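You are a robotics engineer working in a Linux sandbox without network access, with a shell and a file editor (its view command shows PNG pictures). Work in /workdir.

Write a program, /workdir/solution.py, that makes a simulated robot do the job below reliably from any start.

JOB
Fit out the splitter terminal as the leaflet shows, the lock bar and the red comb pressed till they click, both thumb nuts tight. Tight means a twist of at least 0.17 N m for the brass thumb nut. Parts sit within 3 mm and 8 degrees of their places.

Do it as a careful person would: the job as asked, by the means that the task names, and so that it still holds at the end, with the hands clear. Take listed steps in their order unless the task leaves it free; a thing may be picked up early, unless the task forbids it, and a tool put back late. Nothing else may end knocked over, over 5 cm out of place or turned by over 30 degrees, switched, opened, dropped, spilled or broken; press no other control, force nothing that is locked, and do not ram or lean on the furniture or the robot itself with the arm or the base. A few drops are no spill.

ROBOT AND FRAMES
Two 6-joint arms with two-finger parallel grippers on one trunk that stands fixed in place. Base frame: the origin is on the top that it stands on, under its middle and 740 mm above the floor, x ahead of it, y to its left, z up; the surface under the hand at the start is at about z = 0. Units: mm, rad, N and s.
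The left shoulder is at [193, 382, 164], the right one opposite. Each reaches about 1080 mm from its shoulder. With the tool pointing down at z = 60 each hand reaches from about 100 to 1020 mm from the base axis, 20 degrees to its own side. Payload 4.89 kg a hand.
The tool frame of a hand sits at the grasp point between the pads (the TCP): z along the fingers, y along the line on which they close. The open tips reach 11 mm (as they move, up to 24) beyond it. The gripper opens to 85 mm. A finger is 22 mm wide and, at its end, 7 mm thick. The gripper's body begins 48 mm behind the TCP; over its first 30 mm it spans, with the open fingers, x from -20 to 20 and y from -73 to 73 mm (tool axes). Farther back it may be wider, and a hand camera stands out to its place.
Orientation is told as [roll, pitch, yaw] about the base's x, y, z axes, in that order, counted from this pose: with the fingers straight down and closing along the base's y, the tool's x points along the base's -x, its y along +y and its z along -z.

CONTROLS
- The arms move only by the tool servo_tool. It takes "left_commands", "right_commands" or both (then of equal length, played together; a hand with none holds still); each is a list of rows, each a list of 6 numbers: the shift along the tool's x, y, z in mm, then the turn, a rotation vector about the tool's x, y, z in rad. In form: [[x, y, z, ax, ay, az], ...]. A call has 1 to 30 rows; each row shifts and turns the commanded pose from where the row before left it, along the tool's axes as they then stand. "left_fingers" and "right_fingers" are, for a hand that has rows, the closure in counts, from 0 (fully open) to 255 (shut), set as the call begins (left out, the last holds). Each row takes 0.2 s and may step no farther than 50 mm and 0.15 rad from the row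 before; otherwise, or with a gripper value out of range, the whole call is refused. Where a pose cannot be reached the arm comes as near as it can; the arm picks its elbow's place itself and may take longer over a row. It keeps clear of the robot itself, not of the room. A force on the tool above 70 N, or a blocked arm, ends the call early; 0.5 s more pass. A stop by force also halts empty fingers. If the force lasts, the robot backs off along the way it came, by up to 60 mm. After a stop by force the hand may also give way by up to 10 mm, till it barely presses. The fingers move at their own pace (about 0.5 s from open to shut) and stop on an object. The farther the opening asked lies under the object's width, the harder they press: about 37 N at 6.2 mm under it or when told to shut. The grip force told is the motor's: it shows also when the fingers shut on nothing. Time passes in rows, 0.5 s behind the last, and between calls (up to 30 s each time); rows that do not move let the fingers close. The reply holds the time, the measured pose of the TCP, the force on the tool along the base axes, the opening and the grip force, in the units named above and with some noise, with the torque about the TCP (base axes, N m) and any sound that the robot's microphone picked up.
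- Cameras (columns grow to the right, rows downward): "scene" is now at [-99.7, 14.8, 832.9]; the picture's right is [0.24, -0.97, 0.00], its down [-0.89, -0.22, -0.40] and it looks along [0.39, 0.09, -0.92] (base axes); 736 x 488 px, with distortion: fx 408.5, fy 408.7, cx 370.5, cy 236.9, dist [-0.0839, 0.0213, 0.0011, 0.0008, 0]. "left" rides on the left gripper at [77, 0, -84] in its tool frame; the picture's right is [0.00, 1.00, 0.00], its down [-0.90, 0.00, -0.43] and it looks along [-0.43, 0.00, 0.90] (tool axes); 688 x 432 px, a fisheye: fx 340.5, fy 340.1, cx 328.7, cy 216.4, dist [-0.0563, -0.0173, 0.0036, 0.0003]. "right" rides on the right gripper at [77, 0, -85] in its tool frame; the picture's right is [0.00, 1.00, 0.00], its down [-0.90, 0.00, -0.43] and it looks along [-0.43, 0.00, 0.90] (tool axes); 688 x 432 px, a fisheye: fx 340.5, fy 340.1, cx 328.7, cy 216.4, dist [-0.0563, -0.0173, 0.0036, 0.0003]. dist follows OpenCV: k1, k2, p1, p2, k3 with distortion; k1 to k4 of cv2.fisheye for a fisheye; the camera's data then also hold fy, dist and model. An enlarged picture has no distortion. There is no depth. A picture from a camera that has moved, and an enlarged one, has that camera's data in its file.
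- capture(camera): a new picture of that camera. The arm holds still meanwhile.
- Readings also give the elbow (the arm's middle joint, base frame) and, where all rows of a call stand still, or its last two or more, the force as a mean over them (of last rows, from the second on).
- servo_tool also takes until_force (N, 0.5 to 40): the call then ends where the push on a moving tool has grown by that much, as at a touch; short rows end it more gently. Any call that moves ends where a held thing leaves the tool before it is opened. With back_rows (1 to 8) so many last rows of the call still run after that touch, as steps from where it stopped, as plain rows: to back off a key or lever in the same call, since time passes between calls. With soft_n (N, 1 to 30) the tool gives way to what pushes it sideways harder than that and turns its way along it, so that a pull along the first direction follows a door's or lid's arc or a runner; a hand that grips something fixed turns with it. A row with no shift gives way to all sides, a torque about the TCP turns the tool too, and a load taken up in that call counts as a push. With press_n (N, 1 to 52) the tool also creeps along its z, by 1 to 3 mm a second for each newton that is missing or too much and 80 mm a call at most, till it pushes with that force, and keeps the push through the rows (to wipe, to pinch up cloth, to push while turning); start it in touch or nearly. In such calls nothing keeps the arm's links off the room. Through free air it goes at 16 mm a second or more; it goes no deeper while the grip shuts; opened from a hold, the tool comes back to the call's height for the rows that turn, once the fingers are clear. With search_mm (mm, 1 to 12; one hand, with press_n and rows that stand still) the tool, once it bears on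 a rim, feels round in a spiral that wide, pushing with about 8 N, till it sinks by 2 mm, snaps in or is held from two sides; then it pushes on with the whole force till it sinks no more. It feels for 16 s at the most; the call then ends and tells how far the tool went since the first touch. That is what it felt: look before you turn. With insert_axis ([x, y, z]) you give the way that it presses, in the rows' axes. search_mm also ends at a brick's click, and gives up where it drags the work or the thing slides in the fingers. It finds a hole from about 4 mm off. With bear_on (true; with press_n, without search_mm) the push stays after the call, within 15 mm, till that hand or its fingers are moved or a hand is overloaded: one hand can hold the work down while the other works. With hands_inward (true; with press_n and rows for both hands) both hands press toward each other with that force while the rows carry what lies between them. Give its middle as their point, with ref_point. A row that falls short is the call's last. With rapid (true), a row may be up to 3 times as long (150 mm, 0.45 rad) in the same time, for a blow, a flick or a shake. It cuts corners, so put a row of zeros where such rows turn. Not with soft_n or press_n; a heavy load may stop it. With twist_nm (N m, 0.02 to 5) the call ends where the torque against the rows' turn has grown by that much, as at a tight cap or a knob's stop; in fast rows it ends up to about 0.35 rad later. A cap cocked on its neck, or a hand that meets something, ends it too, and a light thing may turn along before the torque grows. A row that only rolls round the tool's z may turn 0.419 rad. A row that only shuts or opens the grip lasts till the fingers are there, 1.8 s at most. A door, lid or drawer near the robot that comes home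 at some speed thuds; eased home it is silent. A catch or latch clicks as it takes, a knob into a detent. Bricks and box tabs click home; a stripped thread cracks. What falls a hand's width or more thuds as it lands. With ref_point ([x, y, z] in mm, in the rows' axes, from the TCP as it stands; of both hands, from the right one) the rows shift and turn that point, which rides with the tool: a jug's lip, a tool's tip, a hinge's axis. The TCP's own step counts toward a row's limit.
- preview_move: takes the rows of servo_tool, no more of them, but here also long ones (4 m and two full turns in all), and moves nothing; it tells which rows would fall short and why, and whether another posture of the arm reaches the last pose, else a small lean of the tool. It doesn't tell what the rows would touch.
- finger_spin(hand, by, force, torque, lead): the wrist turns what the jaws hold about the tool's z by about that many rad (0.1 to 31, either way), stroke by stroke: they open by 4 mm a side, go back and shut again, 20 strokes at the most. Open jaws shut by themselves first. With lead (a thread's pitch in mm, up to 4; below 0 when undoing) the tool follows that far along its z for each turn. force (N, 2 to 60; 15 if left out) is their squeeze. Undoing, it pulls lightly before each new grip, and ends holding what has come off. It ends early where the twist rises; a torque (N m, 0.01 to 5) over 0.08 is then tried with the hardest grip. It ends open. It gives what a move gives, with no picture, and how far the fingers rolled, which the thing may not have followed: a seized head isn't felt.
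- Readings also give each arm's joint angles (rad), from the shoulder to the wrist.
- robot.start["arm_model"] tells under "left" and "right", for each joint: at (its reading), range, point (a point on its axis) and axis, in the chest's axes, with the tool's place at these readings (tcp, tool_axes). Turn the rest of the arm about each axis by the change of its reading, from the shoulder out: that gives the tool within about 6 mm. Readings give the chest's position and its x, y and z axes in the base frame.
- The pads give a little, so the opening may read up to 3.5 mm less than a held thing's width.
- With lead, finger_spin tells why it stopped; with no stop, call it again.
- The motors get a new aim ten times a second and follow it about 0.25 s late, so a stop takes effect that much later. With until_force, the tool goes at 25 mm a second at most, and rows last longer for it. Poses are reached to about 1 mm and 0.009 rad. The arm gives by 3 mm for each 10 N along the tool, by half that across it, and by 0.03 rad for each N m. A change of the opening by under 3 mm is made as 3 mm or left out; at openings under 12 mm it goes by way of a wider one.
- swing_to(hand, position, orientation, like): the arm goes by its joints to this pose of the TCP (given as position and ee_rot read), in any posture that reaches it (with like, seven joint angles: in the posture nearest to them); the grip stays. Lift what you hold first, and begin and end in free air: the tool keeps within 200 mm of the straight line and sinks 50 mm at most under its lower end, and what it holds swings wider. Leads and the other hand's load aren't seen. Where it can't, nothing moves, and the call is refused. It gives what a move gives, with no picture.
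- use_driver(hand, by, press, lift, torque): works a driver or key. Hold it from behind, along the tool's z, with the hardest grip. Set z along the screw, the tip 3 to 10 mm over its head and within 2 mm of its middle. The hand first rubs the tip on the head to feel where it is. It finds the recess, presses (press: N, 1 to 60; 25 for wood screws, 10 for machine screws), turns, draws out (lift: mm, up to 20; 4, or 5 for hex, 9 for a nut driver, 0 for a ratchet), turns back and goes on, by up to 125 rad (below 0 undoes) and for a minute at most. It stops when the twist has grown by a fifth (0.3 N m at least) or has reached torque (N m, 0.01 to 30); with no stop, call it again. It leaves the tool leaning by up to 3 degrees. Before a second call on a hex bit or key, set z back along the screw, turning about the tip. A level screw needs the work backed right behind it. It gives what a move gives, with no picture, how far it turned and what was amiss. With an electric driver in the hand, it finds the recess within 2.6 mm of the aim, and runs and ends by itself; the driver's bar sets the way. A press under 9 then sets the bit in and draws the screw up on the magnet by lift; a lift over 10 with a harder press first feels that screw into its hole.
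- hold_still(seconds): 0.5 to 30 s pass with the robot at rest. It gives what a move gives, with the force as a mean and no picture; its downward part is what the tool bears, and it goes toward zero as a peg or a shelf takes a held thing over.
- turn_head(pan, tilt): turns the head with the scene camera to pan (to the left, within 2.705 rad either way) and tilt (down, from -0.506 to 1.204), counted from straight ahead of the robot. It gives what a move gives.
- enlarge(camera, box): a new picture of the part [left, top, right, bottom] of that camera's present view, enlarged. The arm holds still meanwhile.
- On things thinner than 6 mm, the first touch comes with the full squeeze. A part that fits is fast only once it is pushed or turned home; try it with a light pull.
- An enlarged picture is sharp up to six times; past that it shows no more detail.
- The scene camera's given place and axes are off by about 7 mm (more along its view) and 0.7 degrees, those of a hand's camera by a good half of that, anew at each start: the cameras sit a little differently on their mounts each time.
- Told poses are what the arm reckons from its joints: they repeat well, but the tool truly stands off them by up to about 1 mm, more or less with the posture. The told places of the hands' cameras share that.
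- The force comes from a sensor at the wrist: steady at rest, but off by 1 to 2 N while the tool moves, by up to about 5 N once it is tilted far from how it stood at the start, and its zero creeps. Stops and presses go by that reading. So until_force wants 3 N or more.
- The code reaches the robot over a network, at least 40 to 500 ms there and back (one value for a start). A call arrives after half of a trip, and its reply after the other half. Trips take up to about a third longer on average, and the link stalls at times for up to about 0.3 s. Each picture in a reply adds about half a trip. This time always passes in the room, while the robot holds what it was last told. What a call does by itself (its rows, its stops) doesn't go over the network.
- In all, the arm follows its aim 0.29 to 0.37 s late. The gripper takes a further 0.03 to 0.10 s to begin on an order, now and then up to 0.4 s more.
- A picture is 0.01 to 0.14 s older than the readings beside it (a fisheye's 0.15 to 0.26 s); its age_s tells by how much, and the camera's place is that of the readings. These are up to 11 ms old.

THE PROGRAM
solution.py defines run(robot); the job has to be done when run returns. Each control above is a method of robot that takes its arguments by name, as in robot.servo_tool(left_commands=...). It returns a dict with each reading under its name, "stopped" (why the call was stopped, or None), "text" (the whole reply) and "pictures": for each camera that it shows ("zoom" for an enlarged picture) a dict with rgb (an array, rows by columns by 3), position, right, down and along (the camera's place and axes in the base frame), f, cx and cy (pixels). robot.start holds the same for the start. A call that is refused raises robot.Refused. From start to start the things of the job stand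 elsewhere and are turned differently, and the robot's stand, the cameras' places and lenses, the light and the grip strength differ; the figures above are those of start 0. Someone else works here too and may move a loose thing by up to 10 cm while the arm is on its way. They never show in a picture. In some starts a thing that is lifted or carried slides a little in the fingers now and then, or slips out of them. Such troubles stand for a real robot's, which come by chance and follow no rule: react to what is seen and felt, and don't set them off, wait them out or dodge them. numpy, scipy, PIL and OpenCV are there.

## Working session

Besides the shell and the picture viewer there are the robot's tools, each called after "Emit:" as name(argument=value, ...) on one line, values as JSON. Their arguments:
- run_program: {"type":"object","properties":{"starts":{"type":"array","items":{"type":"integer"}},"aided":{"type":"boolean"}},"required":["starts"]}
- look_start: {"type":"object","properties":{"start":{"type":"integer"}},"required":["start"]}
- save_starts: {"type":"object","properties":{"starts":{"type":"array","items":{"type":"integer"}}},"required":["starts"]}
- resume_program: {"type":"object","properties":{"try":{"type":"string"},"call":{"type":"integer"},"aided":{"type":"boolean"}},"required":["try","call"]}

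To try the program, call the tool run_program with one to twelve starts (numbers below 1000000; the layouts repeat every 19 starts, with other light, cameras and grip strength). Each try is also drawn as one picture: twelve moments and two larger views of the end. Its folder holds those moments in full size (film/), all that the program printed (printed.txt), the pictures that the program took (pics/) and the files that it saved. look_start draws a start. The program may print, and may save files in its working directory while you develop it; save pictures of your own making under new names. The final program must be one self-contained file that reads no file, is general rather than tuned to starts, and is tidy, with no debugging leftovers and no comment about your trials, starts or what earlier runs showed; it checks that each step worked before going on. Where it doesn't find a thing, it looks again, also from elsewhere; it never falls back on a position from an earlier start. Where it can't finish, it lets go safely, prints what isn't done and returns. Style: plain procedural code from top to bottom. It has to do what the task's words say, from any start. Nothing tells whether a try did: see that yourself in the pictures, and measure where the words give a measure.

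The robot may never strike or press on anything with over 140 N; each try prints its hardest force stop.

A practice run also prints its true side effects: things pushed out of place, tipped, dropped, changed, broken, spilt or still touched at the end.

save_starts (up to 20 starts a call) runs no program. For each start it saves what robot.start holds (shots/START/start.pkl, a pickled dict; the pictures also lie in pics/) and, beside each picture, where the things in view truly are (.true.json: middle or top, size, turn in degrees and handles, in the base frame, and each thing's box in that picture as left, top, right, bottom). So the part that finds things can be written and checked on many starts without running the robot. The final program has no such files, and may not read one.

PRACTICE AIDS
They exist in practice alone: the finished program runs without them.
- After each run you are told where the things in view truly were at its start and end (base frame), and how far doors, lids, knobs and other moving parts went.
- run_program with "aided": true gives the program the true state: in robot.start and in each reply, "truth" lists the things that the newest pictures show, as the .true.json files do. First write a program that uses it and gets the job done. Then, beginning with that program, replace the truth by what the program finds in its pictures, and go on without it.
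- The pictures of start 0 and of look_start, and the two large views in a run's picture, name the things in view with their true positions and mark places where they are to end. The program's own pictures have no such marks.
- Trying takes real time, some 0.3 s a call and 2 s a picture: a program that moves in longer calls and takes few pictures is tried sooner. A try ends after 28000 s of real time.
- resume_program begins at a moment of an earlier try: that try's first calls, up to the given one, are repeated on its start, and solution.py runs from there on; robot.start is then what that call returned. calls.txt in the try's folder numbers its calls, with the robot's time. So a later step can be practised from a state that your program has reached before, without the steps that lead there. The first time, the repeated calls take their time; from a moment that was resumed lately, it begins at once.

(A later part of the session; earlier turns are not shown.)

```bash
cd /workdir && cat src/c_vision.py src/d_find.py
```

```text
# ---------------------------------------------------------------- fitting shapes to pictures

def as_view(picture, camera):
    """A picture with the pose of its camera, as told, and the camera's name."""
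    u, _, vt = np.linalg.svd(np.array([picture[k] for k in ("right", "down", "along")], float).T)
    told = pose(picture["position"])
    told[:3, :3] = u @ vt
    return dict(picture, told=told, eye=told @ now.mount[camera], camera=camera, screens=[])


def pixels(view, points):
    """Where points of the camera's frame show in the picture."""
    x, y, z = np.moveaxis(points, -1, 0)
    k = view.get("dist")
    if view.get("model") == "fisheye":
        r = np.hypot(x, y) + 1e-9
        t = np.minimum(np.arctan2(r, z), 1.5)
        s = t * np.polyval([*k[::-1], 1], t * t) / r
        x, y = x * s, y * s
    else:
        x, y = x / np.maximum(z, 1e-3), y / np.maximum(z, 1e-3)
        if view.get("model") == "radial":
            r2 = x * x + y * y
            s = np.polyval([k[4], k[1], k[0], 1], r2)
            x, y = (x * s + 2 * k[2] * x * y + k[3] * (r2 + 2 * x * x),
                    y * s + 2 * k[3] * x * y + k[2] * (r2 + 2 * y * y))
    return np.stack([view["f"] * x + view["cx"], view.get("fy", view["f"]) * y + view["cy"]], -1)


def shown(view, T, points):
    return pixels(view, carry(inv(view["eye"]) @ T, points))


def zoom(view, T):
    """Pixels for each millimetre at that place."""
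    return view["f"] / np.linalg.norm(T[:3, 3] - view["eye"][:3, 3])


def framed(view, uv):
    rows, columns = view["rgb"].shape[:2]
    return ((uv > 4) & (uv < (columns - 5, rows - 5))).all(-1)


def sample(image, uv):
    uv = np.asarray(uv, np.float32)
    return cv2.remap(image, uv[..., 0], uv[..., 1], cv2.INTER_LINEAR, borderMode=cv2.BORDER_REPLICATE)


def smoothed(view, sigma):
    if ("smooth", sigma) not in view:
        root = np.sqrt(view["rgb"].astype(np.float32) + 4)
        view["smooth", sigma] = cv2.GaussianBlur(root, (0, 0), sigma)
    return view["smooth", sigma]


def behind(hull, eye, points, skin):
    """Which points a convex solid, grown by skin, hides from the eye."""
    rate = (points - eye) @ hull[:, :3].T
    t = (skin - hull[:, :3] @ eye - hull[:, 3]) / np.where(np.abs(rate) < 1e-9, 1e-9, rate)
    return np.where(rate < 0, t, 0).max(1, initial=0) < np.where(rate >= 0, t, 1).min(1, initial=1)


def screened(view, points):
    """Which points (base frame) lie behind the things known to stand before the camera."""
    hidden = np.zeros(len(points), bool)
    for model, T in view["screens"]:
        eye, local = carry(inv(T), view["eye"][:3, 3]), carry(inv(T), points)
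        for hull in model.hulls:
            hidden |= behind(hull, eye, local, 0.3)
    return hidden


def outline(model, view, T, spacing):
    """Points on the model's visible edges, with the edges' directions and the points' weights."""
    eye = carry(inv(T), view["eye"][:3, 3])
    a, b = model.ends[:, 0], model.ends[:, 1]
    facing = np.einsum("ijk,ik->ij", model.faces, eye - a) > 0
    sharp = (model.faces[:, 0] * model.faces[:, 1]).sum(1) < 0.9
    edges = np.flatnonzero(np.where(sharp, facing.any(1), facing[:, 0] != facing[:, 1]))
    across = np.linalg.norm(np.cross(b - a, unit(eye - a)), axis=1)
    length = (across * view["f"] / np.linalg.norm(eye - a, axis=1) / spacing)[edges]
    count = np.clip(length, 1, 200).astype(int)
    edge, weight = np.repeat(edges, count), np.repeat(np.minimum(length, 1), count)
    share = (np.arange(count.sum()) - np.repeat(count.cumsum() - count, count) + 0.5)
    points = a[edge] + (share / np.repeat(count, count))[:, None] * (b - a)[edge]
    keep = np.flatnonzero(framed(view, shown(view, T, points)))
    keep = keep[~screened(view, carry(T, points[keep]))]
    for k, hull in enumerate(model.hulls):
        owner = model.owner[edge[keep]]
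        skin = np.where(owner < 0, -0.05, 0.02)[:, None]
        keep = keep[~behind(hull, eye, points[keep], skin) | (owner == k)]
    return points[keep], unit(b - a)[edge[keep]], weight[keep]


def normals(view, T, points, ways):
    uv = shown(view, T, points)
    return uv, unit(shown(view, T, points + 0.05 * ways) - uv)[:, ::-1] * (1, -1)


def edge_matches(model, view, T, reach, spacing=6):
    """For each point of the outline, the picture's edge next to it, within about reach pixels."""
    points, ways, weight = outline(model, view, T, spacing)
    if len(points) < 8:
        return None
    uv, normal = normals(view, T, points, ways)
    sigma = 0.8 if reach < 4 else 1.3 if reach < 12 else 2.5
    step = 0.6 * sigma
    offsets = np.arange(-int(reach / step) - 2, int(reach / step) + 3) * step
    line = uv[:, None] + offsets[:, None] * normal[:, None]
    along = (normal[:, ::-1] * (1, -1))[:, None]
    profile = sum(sample(smoothed(view, sigma), line + s * along) for s in (-2, 0, 2)) / 3
    slope = np.linalg.norm(profile[:, 2:] - profile[:, :-2], axis=2)
    before, here, after, offsets = slope[:, :-2], slope[:, 1:-1], slope[:, 2:], offsets[2:-2]
    peaks = np.where((here >= before) & (here > after), here, 0)
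    best = np.arange(len(uv)), (peaks * np.exp(-(offsets / reach) ** 2)).argmax(1)
    bend = np.minimum(before - 2 * here + after, -1e-6)
    off = offsets[best[1]] + step * np.clip(0.5 * (before - after) / bend, -0.5, 0.5)[best]
    return SimpleNamespace(points=points, normal=normal, uv=uv + off[:, None] * normal, off=off,
                           weight=weight * np.clip((peaks[best] - 0.15) / 0.8, 0, 1), total=weight.sum())


def adjust(model, views, place, sigma, reaches, spacing=6):
    """Least squares on edges. place(view, x) gives the model's pose in that view's camera frame
    for the unknowns x, which are expected within about sigma of zero."""
    sigma = np.array(sigma, float)
    x = np.zeros(len(sigma))
    for reach in reaches:
        rows = []
        for view in views:
            found = edge_matches(model, view, view["eye"] @ place(view, x), reach, spacing)
            if found:
                error = np.array([
                    ((pixels(view, carry(place(view, x + d), found.points)) - found.uv) * found.normal).sum(1)
                    for d in np.vstack([0 * sigma, np.diag(sigma) * 0.01])])
                rows.append(((error[1:] - error[0]).T * 100, error[0], found.weight))
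        if not rows:
            break
        J, error, weight = map(np.concatenate, zip(*rows))
        change = np.zeros(len(x))
        for width in (0.7, 0.42, 0.28, 0.21):
            w = weight / (1 + ((error + J @ change) / (width * reach)) ** 2) ** 2 / (0.7 * reach) ** 2
            change = -np.linalg.solve(J.T @ (J * w[:, None]) + np.eye(len(x)), J.T @ (w * error) + x / sigma)
        x = x + change * sigma
    return x


def agreement(model, view, T, within=1.2):
    """The share of the model's visible edges that the picture confirms."""
    found = edge_matches(model, view, T, 2.5 * within)
    return found.weight[np.abs(found.off) < within].sum() / found.total if found else 0


def fit(model, view, T, sigma, reaches=(5, 3.5, 2.5, 2)):
    x = adjust(model, [view], lambda v, x: inv(v["eye"]) @ T @ twist(x), sigma, reaches)
    return T @ twist(x)


def edge_field(view, blur):
    """The picture's edges as thin lines, then blurred; each holds twice the angle of its normal."""
    if ("edges", blur) not in view:
        sigma = max(0.8, blur / 2)
        gx, gy = (cv2.Sobel(smoothed(view, sigma), -1, 1 - k, k) * sigma / 6.4 for k in (0, 1))
        field = ((gx + 1j * gy) ** 2).sum(2)
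        strength = np.sqrt(np.abs(field)) + 1e-6
        normal = np.sqrt(field) / strength
        grid, step = np.dstack(np.indices(strength.shape)[::-1]), np.dstack([normal.real, normal.imag])
        crest = strength >= np.maximum(sample(strength, grid + step), sample(strength, grid - step))
        field = normal ** 2 * crest * np.clip((strength - 0.06) / 0.3, 0, 1)
        view["edges", blur] = cv2.GaussianBlur(np.dstack([field.real, field.imag]), (0, 0), blur)
    return view["edges", blur]


def search(model, view, starts, radius, step):
    """The best of these poses, each tried on a grid of level shifts (radius in mm, or one for x and y)."""
    blur = max(1.0, round(step * zoom(view, starts[0])) / 2)
    lines = [np.arange(-int(r / step), int(r / step) + 1) * step for r in np.broadcast_to(radius, 2)]
    shifts = carry(flat(yaw=yaw_of(starts[len(starts) // 2])), list(itertools.product(*lines, [0])))
    best, top = starts[0], 0
    for T in starts:
        points, ways, weight = outline(model, view, T, 4 * blur)
        if len(points) < 8:
            continue
        nx, ny = normals(view, T, points, ways)[1].T
        field = sample(edge_field(view, blur), shown(view, np.eye(4), carry(T, points) + shifts[:, None]))
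        score = (field[..., 0] * (nx * nx - ny * ny) + field[..., 1] * 2 * nx * ny) @ weight / weight.sum()
        if score.max() > top:
            best, top = pose(shifts[score.argmax()]) @ T, score.max()
    return best

# ---------------------------------------------------------------- finding things

def top_view(view, area, z, grain):
    """The picture laid on a level plane: its points, their log colour and which of them show."""
    x, y = np.meshgrid(np.arange(*area[:2], grain), np.arange(*area[2:], grain))
    points = np.stack([x, y, 0 * x + z], -1)
    uv = shown(view, np.eye(4), points)
    return points, np.log(sample(smoothed(view, 0.8), uv) ** 2 + 4), framed(view, uv)


def spots(paint, points, half, turns, least):
    """Places (x, y, yaw) where a rectangle of paint stands out from its surroundings, best first."""
    grain = points[0, 1, 0] - points[0, 0, 0]
    band = max(1.5 * grain, 0.3 * min(half))
    n = int((np.hypot(*half) + band) / grain) + 1
    x, y = np.mgrid[-n:n + 1, -n:n + 1][::-1] * grain
    scores = []
    for a in turns:
        out = np.maximum(np.abs(x * np.cos(a) + y * np.sin(a)) - half[0],
                         np.abs(y * np.cos(a) - x * np.sin(a)) - half[1])
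        inside, around = out <= 0, (out > 0) & (out < band)
        scores.append(cv2.filter2D(paint.astype(np.float32), -1, inside / inside.sum() - around / around.sum()))
    best, turn = np.max(scores, 0), np.argmax(scores, 0)
    width = 2 * int(min(half) / grain) + 3
    peaks = np.argwhere((best >= cv2.dilate(best, np.ones((width, width)))) & (best > least))
    peaks = sorted(map(tuple, peaks), key=lambda at: -best[at])
    return [(*points[at][:2], turns[turn[at]]) for at in peaks]


def find_housing(view):
    """The housing's pose from a picture of the whole bench, and how well it agrees."""
    points, colour, seen = top_view(view, (0, 700, -550, 550), 10, 6.0)
    blueness = colour[..., 2] - colour[..., 0]
    grey = np.clip((blueness - np.percentile(blueness[seen], 30)) / 0.2, 0, 1) * seen
    best = (None, 0)
    for x, y, yaw in spots(grey, points, (90, 140), np.radians(np.arange(-90, 90, 5)), 0.15)[:4]:
        for turn in (0, np.pi):
            T = search(HOUSING, view, [flat(x, y, 0, yaw + turn + a) @ flat(25) for a in (-0.05, 0, 0.05)], 18, 3)
            T = fit(HOUSING, view, T, (5, 5, 4, 0.005, 0.005, 0.03))
            best = max(best, (T, agreement(HOUSING, view, T)), key=lambda found: found[1])
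    return best


def find_leaflet(view):
    """The middle of the foot of the leaflet that stands behind the housing, or None."""
    starts = [now.housing @ flat(165, -5, 0, yaw) @ LEAFLET_LEAN for yaw in np.radians(np.arange(-7, 7.1, 1))]
    T = fit(LEAFLET, view, search(LEAFLET, view, starts, 57.5, 2.5), (3, 3, 3, 0.01, 0.01, 0.01), (5, 4, 3))
    return T @ inv(LEAFLET_LEAN) if agreement(LEAFLET, view, T, 2) > 0.4 else None


def paint_of(name, colour):
    """How much each point looks like that part, from its log colour counted from the bench's."""
    r, g, b = np.moveaxis(colour, -1, 0)
    blue = np.minimum((b - r - 0.25) / 0.2, (b - g - 0.1) / 0.12)
    grey, yellow = (b - r) / 0.2, (np.minimum(r, g) - b - 0.1) / 0.3
    paint = {"green adapter": (g - np.maximum(r, b)) / 0.08, "blue adapter": blue, "drum": blue, "cover": blue,
             "lock bar": (r - b - 0.1) / 0.2, "comb": (r - g - 0.1) / 0.3, "splitter": np.maximum(grey, yellow),
             "grommet": np.minimum((-g - 0.3) / 0.5, np.minimum(grey + 0.7, 2.7 - grey)),
             "spacer": np.minimum(grey, 3.2 - grey), "thumb nut": np.maximum(yellow, np.minimum(grey, g / 0.1)),
             "cassette": np.minimum(b / 0.25, 3 - grey)}
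    return np.clip(paint[name], 0, 1)


def settle(kind, view, T, radius, swing):
    """Fit a part that lies level within radius mm and swing rad of T."""
    step = 2 / kind.size[0] * kind.turns + 1e-4
    count = int(swing / step) * kind.turns
    T = search(kind, view, [T @ flat(yaw=k * step) for k in range(-count, count + 1)], radius, 1.25)
    reach = max(2.5, 1.1 * zoom(view, T))
    return fit(kind, view, T, (2, 2, 0.2, 0.002, 0.002, step), (reach, reach, max(0.6 * reach, 2), 2))


def covers(name, T, points, margin):
    """Which points lie over the part's footprint, grown by the margin."""
    local, size = carry(inv(T), points)[..., :2], KINDS[name].size
    if KINDS[name].turns:
        return (np.abs(local) < size[:2] + margin).all(-1)
    return np.linalg.norm(local, axis=-1) < size[0] + margin


def blocked(view, points):
    """Which points of the bench lie behind the robot, the housing or the furniture."""
    eye = view["eye"][:3, 3]
    rays = unit(points - eye)
    hidden = screened(view, points) | (np.abs(carry(inv(now.housing), points)[:, 1]) > 590)
    for *centre, radius in view["balls"]:
        hidden |= (rays @ (centre - eye)) > np.sqrt(max(((centre - eye) ** 2).sum() - (radius + 3) ** 2, 0))
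    for into, half in now.furniture:
        hull = np.c_[np.vstack([np.eye(3), -np.eye(3)]), -np.tile(half, 2)]
        hidden |= behind(hull, carry(into, eye), carry(into, points), 0)
    return hidden


def scan(view, area, names):
    """The parts of these kinds that the picture shows within the area, as (quality, name, pose)."""
    view = dict(view, screens=view["screens"] + [(SHELL, now.housing)])
    points, colour, seen = top_view(view, area, 9, 2.0)
    seen[seen] = ~blocked(view, points[seen])
    if seen.sum() < 100:
        return []
    usual = np.median(colour[seen], 0)
    levels = np.clip((colour - usual) * seen[..., None] * 128 + 128.5, 0, 255).astype(np.uint8)
    bench = usual + cv2.medianBlur(levels, 91) / 128 - 1
    eye, found = view["eye"][:3, 3], []
    for name in sorted(set(names), key=lambda name: (-KINDS[name].size[0], name)):
        kind = KINDS[name]
        half = np.array({"cover": (12, 6), "drum": (18, 18)}.get(name, kind.size[:2]))
        paint = paint_of(name, colour - bench) * seen
        patch = cv2.connectedComponents((paint > 0.5).astype(np.uint8))[1]
        paint *= (np.bincount(patch.ravel())[patch] < 3 * np.prod(half + 5)) | (patch == 0)
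        turns = np.linspace(0, np.pi, int(half[0] / 2) if kind.turns else 1, endpoint=False)
        for x, y, yaw in spots(paint, points, half, turns, 0.3)[:8]:
            ground = bench[int((y - area[2]) / 2), int((x - area[0]) / 2)]
            x, y = eye[:2] + ((x, y) - eye[:2]) * (eye[2] - 0.8 * kind.size[2]) / (eye[2] - 9)
            if any(quality > 0.55 and covers(*part, (x, y, 0), 5) for quality, *part in found):
                continue
            T = settle(kind, view, flat(x, y, 0, yaw), 5 + half / 8, np.pi / 2 if half[0] < 21 else 12 / half[0])
            grid = np.linspace(-0.8, 0.8, 7)
            uv = shown(view, T, [[(a * half[0], b * half[1], kind.size[2]) for a in grid] for b in grid])
            likeness = paint_of(name, np.log(sample(smoothed(view, 0.8), uv) ** 2 + 4) - ground) * framed(view, uv)
            found.append((agreement(kind, view, T) * min(1, likeness.mean() / 0.45), name, T))
    return found
```

```bash
cd /workdir && cat src/e_arm.py src/f_look.py
```

```text
# ---------------------------------------------------------------- the arms and the room they need

SIDES = {"left": 1, "right": -1}
UP = np.array([0.0, 0.0, 1.0])


def other(hand):
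    return "left" if hand == "right" else "right"


def tool(hand):
    turn = Rotation.from_euler("xyz", now.reply[hand + "_ee_rot"]).as_rotvec()
    return pose(now.reply[hand + "_position"], turn) @ DOWN


def opening(hand):
    return now.reply[hand + "_gripper_width"]


def tip_depth(width):
    """How far the finger tips reach beyond the TCP at this opening."""
    return np.sqrt(57.1 ** 2 - (width / 2 - 4.9) ** 2) - 32


def links(hand, tcp, axis):
    """The arm's joints, elbow up, for rows of TCP positions and tool axes."""
    side = SIDES[hand]
    shoulder = np.array([60.0, 420 * side, 164]) + 0 * tcp
    wrist = tcp - 242 * axis
    x, y, _ = (wrist - shoulder).T
    heading = np.arctan2(y, x) + side * np.arcsin(134 / np.maximum(np.hypot(x, y), 134))
    ahead = np.stack([np.cos(heading), np.sin(heading), 0 * x], 1)
    inward = side * np.cross(ahead, UP)
    across = side * np.cross(axis, inward)
    fifth = unit(across)
    span = wrist + 100 * fifth - shoulder
    u, v = (span * ahead).sum(1), span[:, 2]
    bend = np.arccos(np.clip((u * u + v * v - 425 ** 2 - 392.2 ** 2) / (2 * 425 * 392.2), -1, 1))
    lift = np.arctan2(u, v) - np.arctan2(392.2 * np.sin(bend), 425 + 392.2 * np.cos(bend))
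    elbow = shoulder + 425 * (np.sin(lift)[:, None] * ahead + np.cos(lift)[:, None] * UP)
    free = ((np.hypot(x, y) > 165) & (np.abs(heading) < 2.5) & (bend > 0.3) & (bend < 2.745)
            & (lift > -1.3) & (np.linalg.norm(across, axis=1) > 0.5))
    return SimpleNamespace(shoulder=shoulder, elbow=elbow, wrist=wrist, fifth=fifth, inward=inward, free=free)


def stance_of(hand, poses):
    """Tool poses as rows of position, lean (two numbers) and the last joint's angle."""
    x, axis, tcp = poses[:, :3, 0], poses[:, :3, 2], poses[:, :3, 3]
    fifth = links(hand, tcp, axis).fifth
    spin = np.arctan2((np.cross(fifth, x) * axis).sum(1), (fifth * x).sum(1))
    return np.c_[tcp, -axis[:, :2], spin]


def poses_of(hand, stances):
    tcp, lean, spin = stances[:, :3], stances[:, 3:5], stances[:, 5:]
    axis = -np.c_[lean, np.sqrt(1 - (lean ** 2).sum(1))]
    fifth = links(hand, tcp, axis).fifth
    x = np.cos(spin) * fifth + np.sin(spin) * np.cross(axis, fifth)
    poses = np.tile(np.eye(4), (len(tcp), 1, 1))
    poses[:, :3] = np.stack([x, np.cross(axis, x), axis, tcp], 2)
    return poses


def hand_balls(width):
    """Balls (x, y, z, radius) that fill the gripper and its camera, in the tool frame."""
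    tip, y = tip_depth(width), width / 2
    finger = [(x, y + 3.5, tip - 3.5, 3.5) for x in (-8, -2.7, 2.7, 8)]
    finger += [(x, y + 6.7, tip - z, 6.7) for x in (-5, 5) for z in (12, 22, 33)]
    finger += [(0, y + 14, tip - 55, 20), (0, 40 + width / 7, width / 3 - 73, 22), (0, 46, -85, 24)]
    body = [(0, 0, -80, 38), (0, 0, -110, 42), (0, 0, -145, 42), (-40, 0, -88, 19), (-40, 0, -115, 19),
            (55, 0, -112, 20), (81, -10, -99, 25), (81, 10, -99, 25)]
    return np.vstack([finger, np.array(finger) * (1, -1, 1, 1), body])


def arm_balls(hand, poses, carried):
    """Balls that fill the arm, as its root, its middle and its end with what that carries."""
    axis, tcp = poses[:, :3, 2], poses[:, :3, 3]
    a = links(hand, tcp, axis)
    side, first = a.inward, a.wrist + 100 * a.fifth
    root = [(a.shoulder - 120 * UP, 72), (a.shoulder - 60 * UP, 62), (a.shoulder + 10 * UP, 62)]
    root += [(a.shoulder + d * side, 62) for d in (60, 110, 160)]
    root += [(a.shoulder + 138 * side + t * (a.elbow - a.shoulder), 55) for t in np.linspace(0.12, 0.88, 7)]
    middle = [(a.elbow + d * side, 60) for d in (160, 80, 7)]
    middle += [(a.elbow + 7 * side + t * (first - 134 * side - a.elbow), 44) for t in np.linspace(0.12, 1, 8)]
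    middle += [(first - d * side, 43) for d in (145, 60, 0)]
    end = [(a.wrist + 50 * a.fifth, 42), (a.wrist - 15 * axis, 44), (a.wrist + 45 * axis, 42)]
    end += [(poses[:, :3, :3] @ ball[:3] + tcp, ball[3]) for ball in carried]
    return [np.stack([np.c_[p, np.full(len(p), r)] for p, r in group], 1) for group in (root, middle, end)], a.free


def mast_balls():
    pan = now.reply["head pan, tilt"][0]
    c, s = np.cos(pan), np.sin(pan)
    balls = [(0, 0, 10, 56), (0, 0, 55, 42)] + [(d * c, d * s, 92, 26) for d in (-25, 0, 27, 54)]
    balls += [(-100 * t * c, -100 * t * s, 100 + 730 * t, 28 + 50 * t) for t in np.linspace(0.04, 1, 18)]
    return np.array([balls])


def ball_gap(A, B):
    between = np.linalg.norm(A[:, :, None, :3] - B[:, None, :, :3], axis=-1)
    return (between - A[:, :, None, 3] - B[:, None, :, 3]).min((1, 2))


def block(T, x0, x1, y0, y1, z0, z1):
    """A box-shaped obstacle: the transform into its own frame and its half sizes."""
    low, high = np.array([x0, y0, z0]), np.array([x1, y1, z1])
    return inv(T @ pose((low + high) / 2)), (high - low) / 2


def block_gap(balls, blocks):
    gap = np.full(len(balls), 99.0)
    for into, half in blocks:
        out = np.abs(carry(into, balls[..., :3])) - half
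        distance = np.linalg.norm(np.maximum(out, 0), axis=-1) + np.minimum(out.max(-1), 0)
        gap = np.minimum(gap, (distance - balls[..., 3]).min(1))
    return gap


def room_left(hand, poses, carried, beside=None):
    """For each tool pose, the millimetres to spare toward the robot itself and the furniture."""
    poses = np.reshape(poses, (-1, 4, 4))
    (root, middle, end), free = arm_balls(hand, poses, carried)
    there = tool(other(hand)) if beside is None else beside
    partner = np.hstack(arm_balls(other(hand), there[None], hand_balls(85))[0])
    moving = np.hstack([root[:, 3:], middle, end])
    spare = np.min([ball_gap(end, root) - 27, ball_gap(moving, partner) - 27,
                    ball_gap(moving, mast_balls()) - 4, block_gap(moving, now.furniture) - 6], 0)
    return np.where(free & (np.abs(stance_of(hand, poses)[:, 5]) < 2.97), spare, -99)


# ---------------------------------------------------------------- moving

def call(control, **arguments):
    now.reply = {**now.reply, **getattr(now.robot, control)(**arguments)}
    return now.reply


def rows_through(poses):
    return [six_of(inv(A) @ B).tolist() for A, B in zip(poses, poses[1:])]


def servo(hand, rows, width=None, **options):
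    """Play rows; width (mm) is the opening to ask for. Returns why the robot stopped, or None."""
    if width is not None:
        options[hand + "_fingers"] = int(np.clip(round((85.2 - width) * 3), 0, 255))
    for first in range(0, len(rows), 30):
        if call("servo_tool", **{hand + "_commands": rows[first:first + 30]}, **options)["stopped"]:
            break
    return now.reply["stopped"]


def straight(hand, goal, step=25, rest=0, **options):
    """Go straight to the goal in rows of at most step mm, then stand for rest rows."""
    start = tool(hand)
    way = six_of(inv(start) @ goal)
    n = int(max(np.linalg.norm(way[:3]) / step, np.linalg.norm(way[3:]) / 0.12)) + 1
    rows = rows_through([start @ twist(way * k / n) for k in range(n + 1)])
    return servo(hand, rows + [[0] * 6] * rest, **options)


def path_through(hand, stances):
    """Tool poses along a chain of stances, near enough to each other to be the ends of rows."""
    path = [stances[:1]]
    for a, b in zip(stances, stances[1:]):
        poses = poses_of(hand, np.linspace(a, b, 25))
        steps = np.array([six_of(inv(A) @ B) for A, B in zip(poses, poses[1:])])
        size = np.maximum(np.linalg.norm(steps[:, :3], axis=1) / 40, np.linalg.norm(steps[:, 3:], axis=1) / 0.125)
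        gone = np.r_[0, np.cumsum(size + 1e-6)]
        share = np.interp(np.linspace(0, gone[-1], int(gone[-1]) + 2)[1:], gone, np.linspace(0, 1, 25))
        path.append(a + share[:, None] * (b - a))
    return poses_of(hand, np.vstack(path))


def route(hand, goal, carried, beside=None):
    """Free poses from where the hand is to the goal, above all that lies on the bench, or None."""
    def spare(poses):
        low = block_gap(arm_balls(hand, poses, carried)[0][2], now.low_ground)
        return np.minimum(room_left(hand, poses, carried, beside), low)

    ends = np.array([tool(hand), goal])
    first, last = stance_of(hand, ends)
    least = min(0, spare(ends).min()) - 1
    dice = np.random.default_rng(0)
    for attempt in range(250):
        shares = [(), (0.5,), (0, 1), (0.3, 0.7)][attempt and attempt % 3 + 1]
        vias = np.array([first + share * (last - first) for share in shares]).reshape(-1, 6)
        size = min(25 + 3 * attempt, 180)
        vias[:, :3] += dice.normal((0, 0, 0.6), 0.5, (len(vias), 3)) * size
        vias[:, 3:] *= dice.uniform(0.3, 1.1, (len(vias), 3)) ** (attempt > 10)
        stances = np.vstack([first, vias, last])
        if spare(poses_of(hand, stances)).min() > least:
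            path = path_through(hand, stances)
            if spare(path).min() > least:
                return path
    return None


def part_balls(name):
    """Balls that fill the lowest layer of a part."""
    x, y, _ = KINDS[name].size - 4
    return np.array([(a, b, 4, 4) for a in np.linspace(-x, x, int(x / 7) + 2) for b in np.linspace(-y, y, int(y / 10) + 2)])


def carried_by(hand, width=None):
    """Balls that fill the hand, at its present opening or the one asked for, and its load."""
    balls = hand_balls(opening(hand) if width is None else width)
    if now.held and now.held.hand == hand:
        load = part_balls(now.held.name)
        balls = np.vstack([balls, np.c_[carry(now.held.pose, load[:, :3]), load[:, 3]]])
    return balls


def travel(hand, goal, width=None):
    """Go to the goal by a free way. Returns whether the hand got there."""
    for _ in range(3):
        path = route(hand, goal, carried_by(hand, width))
        if path is None or servo(hand, rows_through(path), width):
            return False
        miss = six_of(inv(goal) @ tool(hand))
        if np.linalg.norm(miss[:3]) < 8 and np.linalg.norm(miss[3:]) < 0.04:
            return True
    return False


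def rest_pose(hand):
    """High up, with the shoulder turned away from the work."""
    return flat(190, 170 * SIDES[hand], 620, -0.8 * SIDES[hand]) @ DOWN


def rest(hand):
    return np.linalg.norm(tool(hand)[:3, 3] - rest_pose(hand)[:3, 3]) < 15 or travel(hand, rest_pose(hand))

# ---------------------------------------------------------------- looking

def finger_screen(width):
    tip, y = tip_depth(width), width / 2
    return shape(both([
        box(-12, 12, y + 2, y + 8.5, tip - 40, tip + 1),
        rect(-13, 13, y + 3, y + 15, tip - 5) + rect(-20, 20, y + 1, y + 34, tip - 50) + rect(-20, 20, 0, 73, -70),
        box(-38, 30, 0, 40, -80, -47)]))


def snap(camera, place=None, corners=None):
    """A new picture: the whole one, or enlarged to the corners (points in the frame of place)."""
    if place is None:
        view = now.wide[camera] = as_view(call("capture", camera=camera)["pictures"][camera], camera)
    else:
        wide = now.wide[camera]
        told = tool(camera) @ now.on_tool[camera] if camera in SIDES else wide["told"]
        uv = shown(dict(wide, eye=told @ now.mount[camera]), place, corners)
        size = np.array(wide["rgb"].shape[1::-1])
        low = np.clip(uv.min(0), 0, size - 40)
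        high = np.clip(uv.max(0), low + 40, size)
        reply = call("enlarge", camera=camera, box=[int(v) for v in (*low, *high)])
        view = as_view(reply["pictures"]["zoom"], camera)
    view["balls"] = np.vstack([mast_balls()[0, :12]] + [
        np.hstack(arm_balls(hand, tool(hand)[None], hand_balls(opening(hand)))[0][:1 if hand == camera else 3])[0]
        for hand in SIDES])
    if camera in SIDES:
        view["screens"] = [(finger_screen(opening(camera)), tool(camera))]
    return view


def set_furniture(leaflet=None):
    """What the arms keep away from. The bench's fixtures stand at fixed places round the housing."""
    H = now.housing
    now.furniture = [block(H, 400, 1200, -900, 900, 0, 320),        # the bench opposite
                     block(H, -500, 400, 636, 1200, 0, 280),        # the neighbour's bench
                     block(H, -15, 1200, -1400, -695, -50, 830),    # the reel rack
                     block(H, 250, 345, 433, 528, 0, 84),           # the roll of labels
                     block(H, 238, 400, -565, -350, 0, 115)]        # the box of connectors
    if leaflet is None:
        now.furniture.append(block(H @ flat(125) @ LEAFLET_LEAN, 0, 315, -280, 280, -120, 0))
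    else:
        now.furniture += [block(leaflet @ LEAFLET_LEAN, 0, 315, -211, 211, -10, 0),
                          block(leaflet, 5, 195, -211, 211, 0, 8), block(leaflet, 100, 195, -211, 211, 0, 170)]
    now.shell = [block(H, -115, 65, -139.5, 139.5, 0, 11), block(H, -112, 71, -58, 58, 0, 31),
                 block(H, -112, 65, -139.5, 139.5, 0, 31), block(H, -28, 28, -70, 70, 0, 55),
                 block(H, 24, 50, -163, 163, 0, 9), block(H, -86, -60, -163, 163, 0, 9)]
    now.low_ground = [block(H, -900, 900, -900, 900, -50, 26), block(H, -118, 68, -142, 142, 0, 37),
                      block(H, -8, 8, -66, 66, 0, 58)]


def sight_housing(view, reach):
    """The housing as this picture has it, looked for within reach mm of where it is thought to be."""
    toward = unit(view["eye"][:3, 3] - now.housing[:3, 3])
    T = search(HOUSING, view, [pose(d * toward) @ now.housing for d in range(-18, 19, 6)], reach, 3)
    T = search(HOUSING, view, [pose(d * toward) @ T @ flat(yaw=a) for d in (-3, 0, 3) for a in (-0.02, 0, 0.02)], 3, 1)
    T = fit(HOUSING, view, T, (6, 6, 8, 0.015, 0.015, 0.02), (10, 7, 7, 5, 3.5, 2.5, 2))
    return T if agreement(HOUSING, view, T) > 0.5 else None


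def calibrate(hand):
    """Find how the hand's camera sits on its mount, from the housing seen from several sides."""
    sights = []
    for yaw, pitch in ((-0.9, 0), (0, 0.35), (0.9, 0), (0, -0.05), (-0.5, 0.2), (0.5, 0.2)):
        goal = now.housing @ flat(-30, 0, 0, yaw - 0.5 * SIDES[hand]) @ pose((0, 0, 150), (0, pitch, 0)) @ DOWN
        if len(sights) < 4 and room_left(hand, goal, hand_balls(85))[0] > 0 and travel(hand, goal, 85):
            straight(hand, goal, rest=2)
            view = snap(hand, now.housing, box(-115, 65, -140, 140, 0, 30))
            seen = sight_housing(view, 36)
            if seen is not None:
                sights.append((view["told"], inv(view["eye"]) @ seen))
    if len(sights) < 3:
        return False

    def misfit(x):
        H = now.housing @ twist(x[6:])
        errors = [six_of(inv(H) @ told @ twist(x[:6]) @ seen) / np.repeat((0.3, 0.002), 3) for told, seen in sights]
        return np.r_[np.ravel(errors), x[:6] / np.repeat((5, 0.01), 3), six_of(H)[2:5] / (0.4, 0.001, 0.001)]

    solved = least_squares(misfit, np.zeros(12), x_scale=np.tile(np.repeat((1, 0.003), 3), 2), loss="soft_l1")
    now.mount[hand] = twist(solved.x[:6])
    now.housing = now.housing_for[hand] = now.housing @ twist(solved.x[6:])
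    return True


def set_up():
    """Find the housing and the leaflet, and how the three cameras sit on their mounts."""
    now.housing, quality = find_housing(now.wide["scene"])
    set_furniture()
    for hand in SIDES:
        straight(hand, raised(tool(hand), 370 - tool(hand)[2, 3]), 40)
    for hand in SIDES:
        rest(other(hand))
        calibrate(hand)
    rest("right")
    call("turn_head", pan=0, tilt=1.2)
    snap("scene")
    view = snap("scene", now.housing, box(-120, 260, -290, 290, 0, 30))
    seen = sight_housing(view, 30)
    now.mount["scene"] = inv(view["told"]) @ now.housing @ inv(seen) @ view["told"]
    set_furniture(find_leaflet(dict(view, eye=view["told"] @ now.mount["scene"])))


def note_parts(found, least):
    """Bring the list of loose parts up to date with what was found. Returns the parts seen."""
    seen = []
    for quality, name, T in sorted(found, key=lambda part: -part[0] - KINDS[part[1]].size[0] / 500):
        if quality < 0.45 or any(covers(p.name, p.pose, T[:3, 3], 8) or covers(name, T, p.pose[:3, 3], 8) for p in seen):
            continue
        known = [p for p in now.parts if p.name == name and covers(name, p.pose, T[:3, 3], 2)]
        if known:
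            known[0].pose, known[0].quality = T, quality
            seen.append(known[0])
        elif quality > least and sum(p.name == name for p in seen) < now.wanted.count(name):
            seen.append(SimpleNamespace(name=name, pose=T, quality=quality))
            now.parts.append(seen[-1])
    return seen


def area_round(T, dx, dy):
    return T[0, 3] - dx, T[0, 3] + dx, T[1, 3] - dy, T[1, 3] + dy


def survey():
    """List the loose parts from enlarged pictures of the whole bench, with both arms out of the way."""
    for hand in SIDES:
        rest(hand)
    found = []
    for x, y in itertools.product((-170, 160), (-340, 0, 340)):
        centre = now.housing @ flat(x, y)
        found += scan(snap("scene", centre, slab(190, 250, 0, 20)), area_round(centre, 200, 260), now.wanted)
    now.parts = []
    note_parts(found, 0.45)
```

```bash
cd /workdir && cat src/g_grasp.py src/h_fetch.py src/i_seat.py dbg.py exp.py; ls tools runs meas
```

```text
# ---------------------------------------------------------------- choosing a grip

HOVER = 64


def raised(T, height):
    return pose((0, 0, height)) @ T


def obstacles(part):
    """The housing and all loose parts but this one, as blocks."""
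    others = [(p.pose, KINDS[p.name].size) for p in now.parts if p is not part]
    return now.shell + [block(T, -x, x, -y, y, 0, z) for T, (x, y, z) in others]


def grips(name):
    """The ways to hold a part. With a plain one it can go straight into its seat."""
    kind = KINDS[name]
    ways = []
    for quarter in np.arange(0, 4, 1 if kind.turns else 0.25):
        across = int(quarter) % 2 * kind.turns
        for shift, pitch in itertools.product(kind.shifts, (0, 0.15, -0.15, 0.3, -0.3, 0.45, -0.45, 0.6, -0.6)):
            if across < len(kind.widths):
                width = kind.widths[across]
                tip = (-shift - 6 * np.sign(pitch) * (abs(pitch) > 0.2), 0, kind.tip + 11 * np.sin(abs(pitch)))
                plain = not (across or pitch or shift != kind.shifts[0])
                ways.append(SimpleNamespace(
                    tool=flat(yaw=quarter * np.pi / 2) @ pose(tip, (0, pitch, 0)) @ DOWN @ flat(z=-tip_depth(width)),
                    width=width, plain=plain,
                    cost=20 * (not plain) + 20 * abs(pitch) + 4 * across + abs(shift - kind.shifts[0]) / 15))
    return ways


def clearance(poses, balls, blocks):
    centres = balls[:, :3] @ poses[:, :3, :3].transpose(0, 2, 1) + poses[:, None, :3, 3]
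    return block_gap(np.dstack([centres, np.tile(balls[:, 3], (len(poses), 1))]), blocks)


def room_around(hand, poses, balls):
    """The arm's room at these poses, straight over them and drawn back from them."""
    return np.min([room_left(hand, at, balls, rest_pose(other(hand)))
                   for at in (poses, raised(poses, HOVER), poses @ flat(z=-HOVER))], 0)


def choose_grips(part):
    """The grips that have room, best first, each with its hand and the opening to come down with."""
    chosen, ways, blocks = [], grips(part.name), obstacles(part)
    for hand, extra, width in itertools.product(SIDES, (14, 7), KINDS[part.name].widths):
        some = [way for way in ways if way.width == width]
        poses = np.array([part.pose @ way.tool for way in some])
        balls = hand_balls(width + extra)
        room = room_around(hand, poses, balls)
        gap = clearance(poses, balls, blocks)
        reach = np.hypot(*(part.pose[:2, 3] - (60, 420 * SIDES[hand])))
        for way, r, g in zip(some, room, gap):
            if r > 0 and g > 1:
                cost = way.cost + (14 - extra) / 3 + 12 / g + 30 / (r + 3) + reach / 200
                chosen.append(SimpleNamespace(**{**vars(way), "hand": hand, "open": width + extra, "cost": cost}))
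    return sorted(chosen, key=lambda grip: grip.cost)


def free_places(part, places, hand):
    """Those of the places (part poses) where the part would lie clear and could be gripped plainly."""
    blocks = obstacles(part) + now.furniture
    places = places[clearance(places, part_balls(part.name), blocks) > 9]
    good = np.zeros(len(places), bool)
    for way in [way for way in grips(part.name) if way.plain][::1 if KINDS[part.name].turns else 4]:
        poses, balls = places @ way.tool, hand_balls(way.width + 14)
        good |= (clearance(poses, balls, blocks) > 6) & (room_around(hand, poses, balls) > 6)
    return places[good]


def staging_place(part, grip):
    """The nearest place on the bench where the part can be put down and taken again plainly."""
    spread = [now.housing @ flat(x, y) for x in range(-250, 131, 12) for y in range(-450, 451, 25)]
    spread.sort(key=lambda T: apart(T, part.pose) + 0.5 * apart(T, now.housing))
    yaws = [yaw_of(part.pose)] + [yaw_of(now.housing) + k * np.pi / 2 for k in range(4)] * KINDS[part.name].turns
    for first in range(0, len(spread), 60):
        places = np.array([flat(*T[:2, 3], 0, yaw) for T in spread[first:first + 60] for yaw in yaws])
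        for place in free_places(part, places, grip.hand):
            poses, balls = (place @ grip.tool)[None], hand_balls(grip.open)
            if min(clearance(poses, balls, obstacles(part)), room_around(grip.hand, poses, balls)) > 4:
                return place
    return None

# ---------------------------------------------------------------- taking a part

STILL = [[0] * 6]


def lower(hand, goal, force=6, step=3):
    """Go straight to the goal, but stop at a touch. Returns how far over the goal the tool is."""
    straight(hand, goal, step, until_force=force)
    return tool(hand)[2, 3] - goal[2, 3]


def let_go(hand, width, rise=HOVER):
    servo(hand, STILL, width)
    now.held = None
    straight(hand, raised(tool(hand), rise))


def look_closely(part, grip):
    """From over the part: is it there? Its place and those of its neighbours are corrected."""
    reach = max(KINDS[part.name].size[0] + 20, 100)
    view = snap(grip.hand, part.pose, slab(reach, 100, 0, 20))
    seen = note_parts(scan(view, area_round(part.pose, reach + 30, reach + 30), now.wanted), 0.7)
    show("look", view, [(KINDS[p.name], p.pose) for p in seen])  # DEV
    if not any(p is part for p in seen):
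        now.parts = [p for p in now.parts if p is not part]
        return False
    return True


def take(part, grip):
    """Come down on the part, grip it and lift it. Returns whether the hand holds it."""
    hand, goal = grip.hand, flat(*part.pose[:2, 3], 0, yaw_of(part.pose)) @ grip.tool
    straight(hand, goal @ flat(z=-25), width=grip.open)
    short = lower(hand, goal, 8, 5)
    if short < 2:
        straight(hand, goal, rest=1)
        servo(hand, STILL, grip.width - 7)
        now.held = SimpleNamespace(name=part.name, hand=hand, pose=inv(grip.tool), width=grip.width)
        log("take", part.name, hand, grip.plain, "short", short, "width", opening(hand), now.reply[hand + "_grip_force"], force(hand))  # DEV
        if abs(opening(hand) - grip.width + 1.5) < 3.5 and not straight(hand, raised(tool(hand), HOVER), 16):
            return True
    log("take failed", part.name, short, opening(hand), now.reply["stopped"])  # DEV
    let_go(hand, grip.open)
    return False


def put_down(part, grip, place):
    """Carry the held part to a place on the bench and leave it there."""
    hand, goal = grip.hand, place @ grip.tool
    if travel(hand, raised(goal, HOVER)) and not straight(hand, raised(goal, 24)):
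        lower(hand, raised(goal, -3), 4)
        log("put down", place[:2, 3], tool(hand)[2, 3] - goal[2, 3], now.reply["stopped"])  # DEV
        part.pose = place
    let_go(hand, grip.open)


def pick_up(name):
    """Get a part of that kind into a hand, gripped plainly. Returns whether that worked."""
    for attempt in range(12):
        if not any(p.name == name for p in now.parts):
            survey()
        options = [(grip, p) for p in now.parts if p.name == name for grip in choose_grips(p)[:1]]
        if not options:
            return False
        grip, part = min(options, key=lambda option: option[0].cost - 10 * option[1].quality)
        before = part.pose
        if not (rest(other(grip.hand)) and travel(grip.hand, before @ grip.tool @ flat(z=-HOVER), grip.open)):
            log("no way", name, now.reply["stopped"])  # DEV
            continue
        servo(grip.hand, STILL)
        if not look_closely(part, grip):
            log("not there", name, before[:2, 3])  # DEV
            continue
        here = tool(grip.hand) @ flat(z=HOVER)
        near = [g for g in choose_grips(part) if g.hand == grip.hand and g.plain >= grip.plain
                and (np.abs(six_of(inv(here) @ part.pose @ g.tool)) < np.repeat((12, 0.2), 3)).all()]
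        if not near:
            log("moved", name, before[:2, 3], part.pose[:2, 3])  # DEV
            continue
        grip = near[0]
        place = None if grip.plain else staging_place(part, grip)
        if (grip.plain or place is not None) and take(part, grip):
            if grip.plain:
                now.parts = [p for p in now.parts if p is not part]
                return True
            put_down(part, grip, place)
    return False

# ---------------------------------------------------------------- seating a part

def seat(name, x, y, z, entry):
    """A part's place in the housing, and how far over it the part meets its guides."""
    return SimpleNamespace(name=name, pose=flat(x, y, z, np.pi / 2), entry=entry)


STEPS = ([seat("green adapter", -83, y, 14.1, 10.4) for y in (105, 63, 21, -21)]
         + [seat("blue adapter", -83, y, 14.1, 10.4) for y in (-63, -105)]
         + [seat("lock bar", -83, 0, 24.5, 8.8)]
         + [seat("grommet", 63.5, y, 14.8, 16.2) for y in (45, -45)]
         + [seat("drum", 0, y, 5, 11.8) for y in (105, -105)]
         + [seat("splitter", 0, 0, 5, 5.8)]
         + [seat("spacer", 0, y, 5, 49) for y in (58, -58)]
         + [seat("cassette", 0, 0, 23, 31), seat("comb", 0, 0, 25, 4.7), seat("cover", 0, 0, 34.3, 19.7)]
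         + [seat("thumb nut", 0, y, 36.8, 17.2) for y in (58, -58)])


def sight_load(view):
    """How the held part sits in the fingers, as its pose in the tool frame, or None."""
    held, T = now.held, tool(now.held.hand)
    kind, there = KINDS[held.name], T @ held.pose
    toward = unit(view["eye"][:3, 3] - there[:3, 3])
    there = search(kind, view, [pose(d * toward) @ there for d in (-6, -3, 0, 3, 6)], (8, 2.5), 0.5)
    reach = max(3.0, 0.8 * zoom(view, there))
    there = fit(kind, view, there, (2, 1, 1.5, 0.004, 0.02, 0.01 * kind.turns + 1e-4), (reach, reach, 0.6 * reach, 3, 2.5))
    log("  load", six_of(inv(T @ held.pose) @ there) * np.repeat((1, 1000), 3), agreement(kind, view, there, 2))  # DEV
    return inv(T) @ there if agreement(kind, view, there, 2) > 0.3 else None


def sight_seat(view, step, hand):
    """The housing as this picture has it, with the parts in it and in the hand as screens."""
    H = now.housing_for[hand]
    screens = [(KINDS[done.name], H @ done.pose) for done in now.done if done.name != "cover"]
    if now.held:
        screens.append((KINDS[now.held.name], tool(hand) @ now.held.pose))
    view = dict(view, screens=view["screens"] + screens)
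    centre = H @ flat(*step.pose[:3, 3])
    reach = max(4.0, 1.2 * zoom(view, centre))
    x = adjust(HOUSING, [view], lambda v, x: inv(v["eye"]) @ centre @ twist(x) @ inv(centre) @ H,
               (1, 1, 0.7, 0.002, 0.002, 0.004), (reach, reach, 0.6 * reach, 3, 2.5))
    seen = centre @ twist(x) @ inv(centre) @ H
    log("  seat", x * np.repeat((1, 1000), 3), agreement(HOUSING, view, seen, 2))  # DEV
    show("seat", view, [(HOUSING, seen)])  # DEV
    return seen


def press(hand, step, place):
    """Press a part home with the shut fingers."""
    top = KINDS[step.name].size[2]
    way = inv(place) @ tool(hand)
    for x in (0, 115, -115) if step.name == "lock bar" else (0,):
        goal = place @ flat(x, 0, top + tip_depth(0), yaw_of(way) + np.pi) @ DOWN
        straight(hand, raised(goal, 14), width=0, rest=2)
        short = lower(hand, raised(goal, -3), 5) - 3
        servo(hand, STILL * 12, press_n=48)
        log("press", x, short, tool(hand)[2, 3] - goal[2, 3], force(hand), now.reply["text"].split("pan, tilt")[-1])  # DEV
        straight(hand, raised(goal, 14))
    straight(hand, raised(goal, 45))


def insert(step):
    """Put the held part into its seat and let go. Returns whether it went all the way in."""
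    held = now.held
    hand, kind = held.hand, KINDS[step.name]
    H = now.housing_for[hand]
    flips = [step.pose, step.pose @ flat(yaw=np.pi)]
    flips.sort(key=lambda T: abs((T @ inv(held.pose) @ flat(80))[1, 3]))
    flips = [T for T in flips if room_around(hand, (H @ T @ inv(held.pose))[None], hand_balls(held.width)) > 0]
    target = flips[0]
    goal = H @ target @ inv(held.pose)
    if not travel(hand, raised(goal, HOVER + 4 - target[2, 3])):
        return False
    straight(hand, raised(goal, step.entry + 7), rest=2)
    for attempt in range(4):
        view = snap(hand, H @ target, slab(kind.size[0] + 45, kind.size[1] + 45, 0, step.entry + 20))
        seen = sight_load(view)
        if seen is None:
            return False
        held.pose = seen
        show("load", view, [(kind, tool(hand) @ held.pose)])  # DEV
        goal = sight_seat(view, step, hand) @ target @ inv(held.pose)
        straight(hand, raised(goal, step.entry + 3), rest=2)
        miss = six_of(inv(raised(goal, step.entry + 3)) @ tool(hand)) * np.repeat((1, 1000), 3)  # DEV
        short = lower(hand, raised(goal, -2), 6, 2) - 2
        log("insert", step.name, "miss", miss, "short", short, force(hand), now.reply["stopped"])  # DEV
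        if step.name == "thumb nut":
            for _ in range(5):
                call("finger_spin", hand=hand, by=31, force=15, torque=0.25, lead=1.0)
                log("spin", tool(hand)[2, 3] - goal[2, 3], now.reply["stopped"], now.reply["text"].split("pan, tilt")[-1])
                if tool(hand)[2, 3] - goal[2, 3] < 2:
                    break
            let_go(hand, held.width + 8)
            return True
        if short < (step.entry - 2 if step.name in ("lock bar", "comb") else 1.5):
            let_go(hand, held.width + (4 if step.name == "comb" else 8), HOVER - target[2, 3] + 10)
            if step.name in ("lock bar", "comb"):
                press(hand, step, goal @ held.pose)
            return True
        straight(hand, raised(goal, step.entry + 5), 8, rest=2)
    return False


def start_up(robot):
    now.robot, now.reply, now.held, now.parts, now.done = robot, robot.start, None, [], []
    now.wanted, now.housing_for = [step.name for step in STEPS], {}
    now.mount = {camera: np.eye(4) for camera in ("left", "right", "scene")}
    now.wide = {camera: as_view(robot.start["pictures"][camera], camera) for camera in now.mount}
    now.on_tool = {hand: inv(tool(hand)) @ now.wide[hand]["told"] for hand in SIDES}

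import pickle,os
np.set_printoptions(precision=2,suppress=True,linewidth=190)
DBG=SimpleNamespace(n=0,calls=0,lines=[])
def fmt(a): return '%.2f'%a if isinstance(a,float) else ' '.join(str(a).split()).replace('[ ','[').replace(": the force on the tool changed by as much as was asked; the commanded pose now lies on the row's line, as far along as the tool got",'')
def log(*a):
    with open('log.txt','a') as f: f.write('%d %.0f '%(DBG.calls,now.reply['time_s'])+' '.join(map(fmt,a))+"\n")
def force(hand): return np.array(now.reply[hand+'_force'])
def keep(v,tag): pickle.dump({k:x for k,x in v.items() if not isinstance(k,tuple)},open(tag+'.pkl','wb'))
def show(tag,view,items):
    DBG.n+=1;im=(255*(view['rgb'][...,::-1]/255.)**.6).astype(np.uint8).copy()
    for model,T in items:
        o=edge_matches(model,view,T,5,5)
        if o:
            for (u,v),d,w in zip(o.uv-o.off[:,None]*o.normal,o.off,o.weight): cv2.circle(im,(int(u*16),int(v*16)),14,(0,255,0) if abs(d)<2 and w>.1 else (0,0,255),-1,cv2.LINE_AA,4)
    cv2.imwrite('d%03d_%s.jpg'%(DBG.calls,tag),im);keep(dict(view,items=[T for m,T in items],tools={h:tool(h) for h in SIDES}),'d%03d_%s'%(DBG.calls,tag))
_call=call
def call(control,**arguments):
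    DBG.calls+=1;r=_call(control,**arguments)
    if 'heard' in r['text'] or 'sound' in r['text']: log('  TEXT',[l for l in r['text'].split('\n') if 'heard' in l or 'sound' in l])
    with open('texts.txt','a') as f: f.write('#%d %s %s\n%s\n'%(DBG.calls,control,{k:(v if 'commands' not in k else (len(v),np.sum(v,0))) for k,v in arguments.items()},r['text']))
    return r
def checkpoint():
    pickle.dump({k:v for k,v in vars(now).items() if k not in('robot',)},open('cp%03d.pk'%DBG.calls,'wb'));log('CHECKPOINT')
def restore(robot,path):
    vars(now).update(pickle.load(open(path,'rb')));now.robot=robot;now.reply={**now.reply,**robot.start};DBG.calls=int(path[-6:-3])
RESUME='/workdir/runs/015_start7/cp053.pk'
def run(robot):
    if RESUME: restore(robot,RESUME)
    else:
        start_up(robot);set_up();survey()
        log([(p.name[:7],round(p.quality*100)) for p in now.parts]);checkpoint()
    for step in STEPS[len(now.done):]:
        if not(pick_up(step.name) and insert(step)): log('FAILED',step.name);break
        now.done.append(step);now.wanted.remove(step.name);checkpoint()
meas:
HL.pk
bar0.pkl
bar1.pkl
bounds.pk
cass0.pkl
cass1.pkl
comb0.pkl
comb1.pkl
cover0.pkl
cover1.pkl
drum0.pkl
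drum1.pkl
endpost0.pkl
endpost1.pkl
fing0.pkl
fing1.pkl
fing2.pkl
fing3.pkl
fing4.pkl
fing5.pkl
green0.pkl
green1.pkl
grom0.pkl
grom1.pkl
h1.pk
h2.pk
h3.pk
l0.pkl
l1.pkl
l2.pkl
l3.pkl
mast0.pkl
notch0.pkl
notch1.pkl
nut0.pkl
nut1.pkl
peg0.pkl
peg1.pkl
post0.pkl
post1.pkl
probe.pk
r0.pkl
r1.pkl
r2.pkl
r3.pkl
r4.pkl
sc0.pkl
sc1.pkl
sc2.pkl
sc3.pkl
sc4.pkl
side0.pkl
side1.pkl
side2.pkl
spacer0.pkl
spacer1.pkl
split0.pkl
split1.pkl
stud0.pkl
stud1.pkl

runs:
002_start0
003_start0
004_start0
005_start0
006_start0
007_start1
008_start0
010_start0
011_start0
012_start0
012_start18
013_start1
013_start11
013_start13
013_start2
013_start3
013_start5
013_start7
013_start9
014_start7
015_start7
016_start7

tools:
d1.py
d2.py
d3.py
d4.py
d5.py
d6.py
d7.py
d8.py
d9.py
dev.py
dims.py
dl.py
fit0.py
geo.py
h1.py
h2.py
h3.py
kin.py
mont.py
mv.py
p1.py
pm.py
truth.py
```

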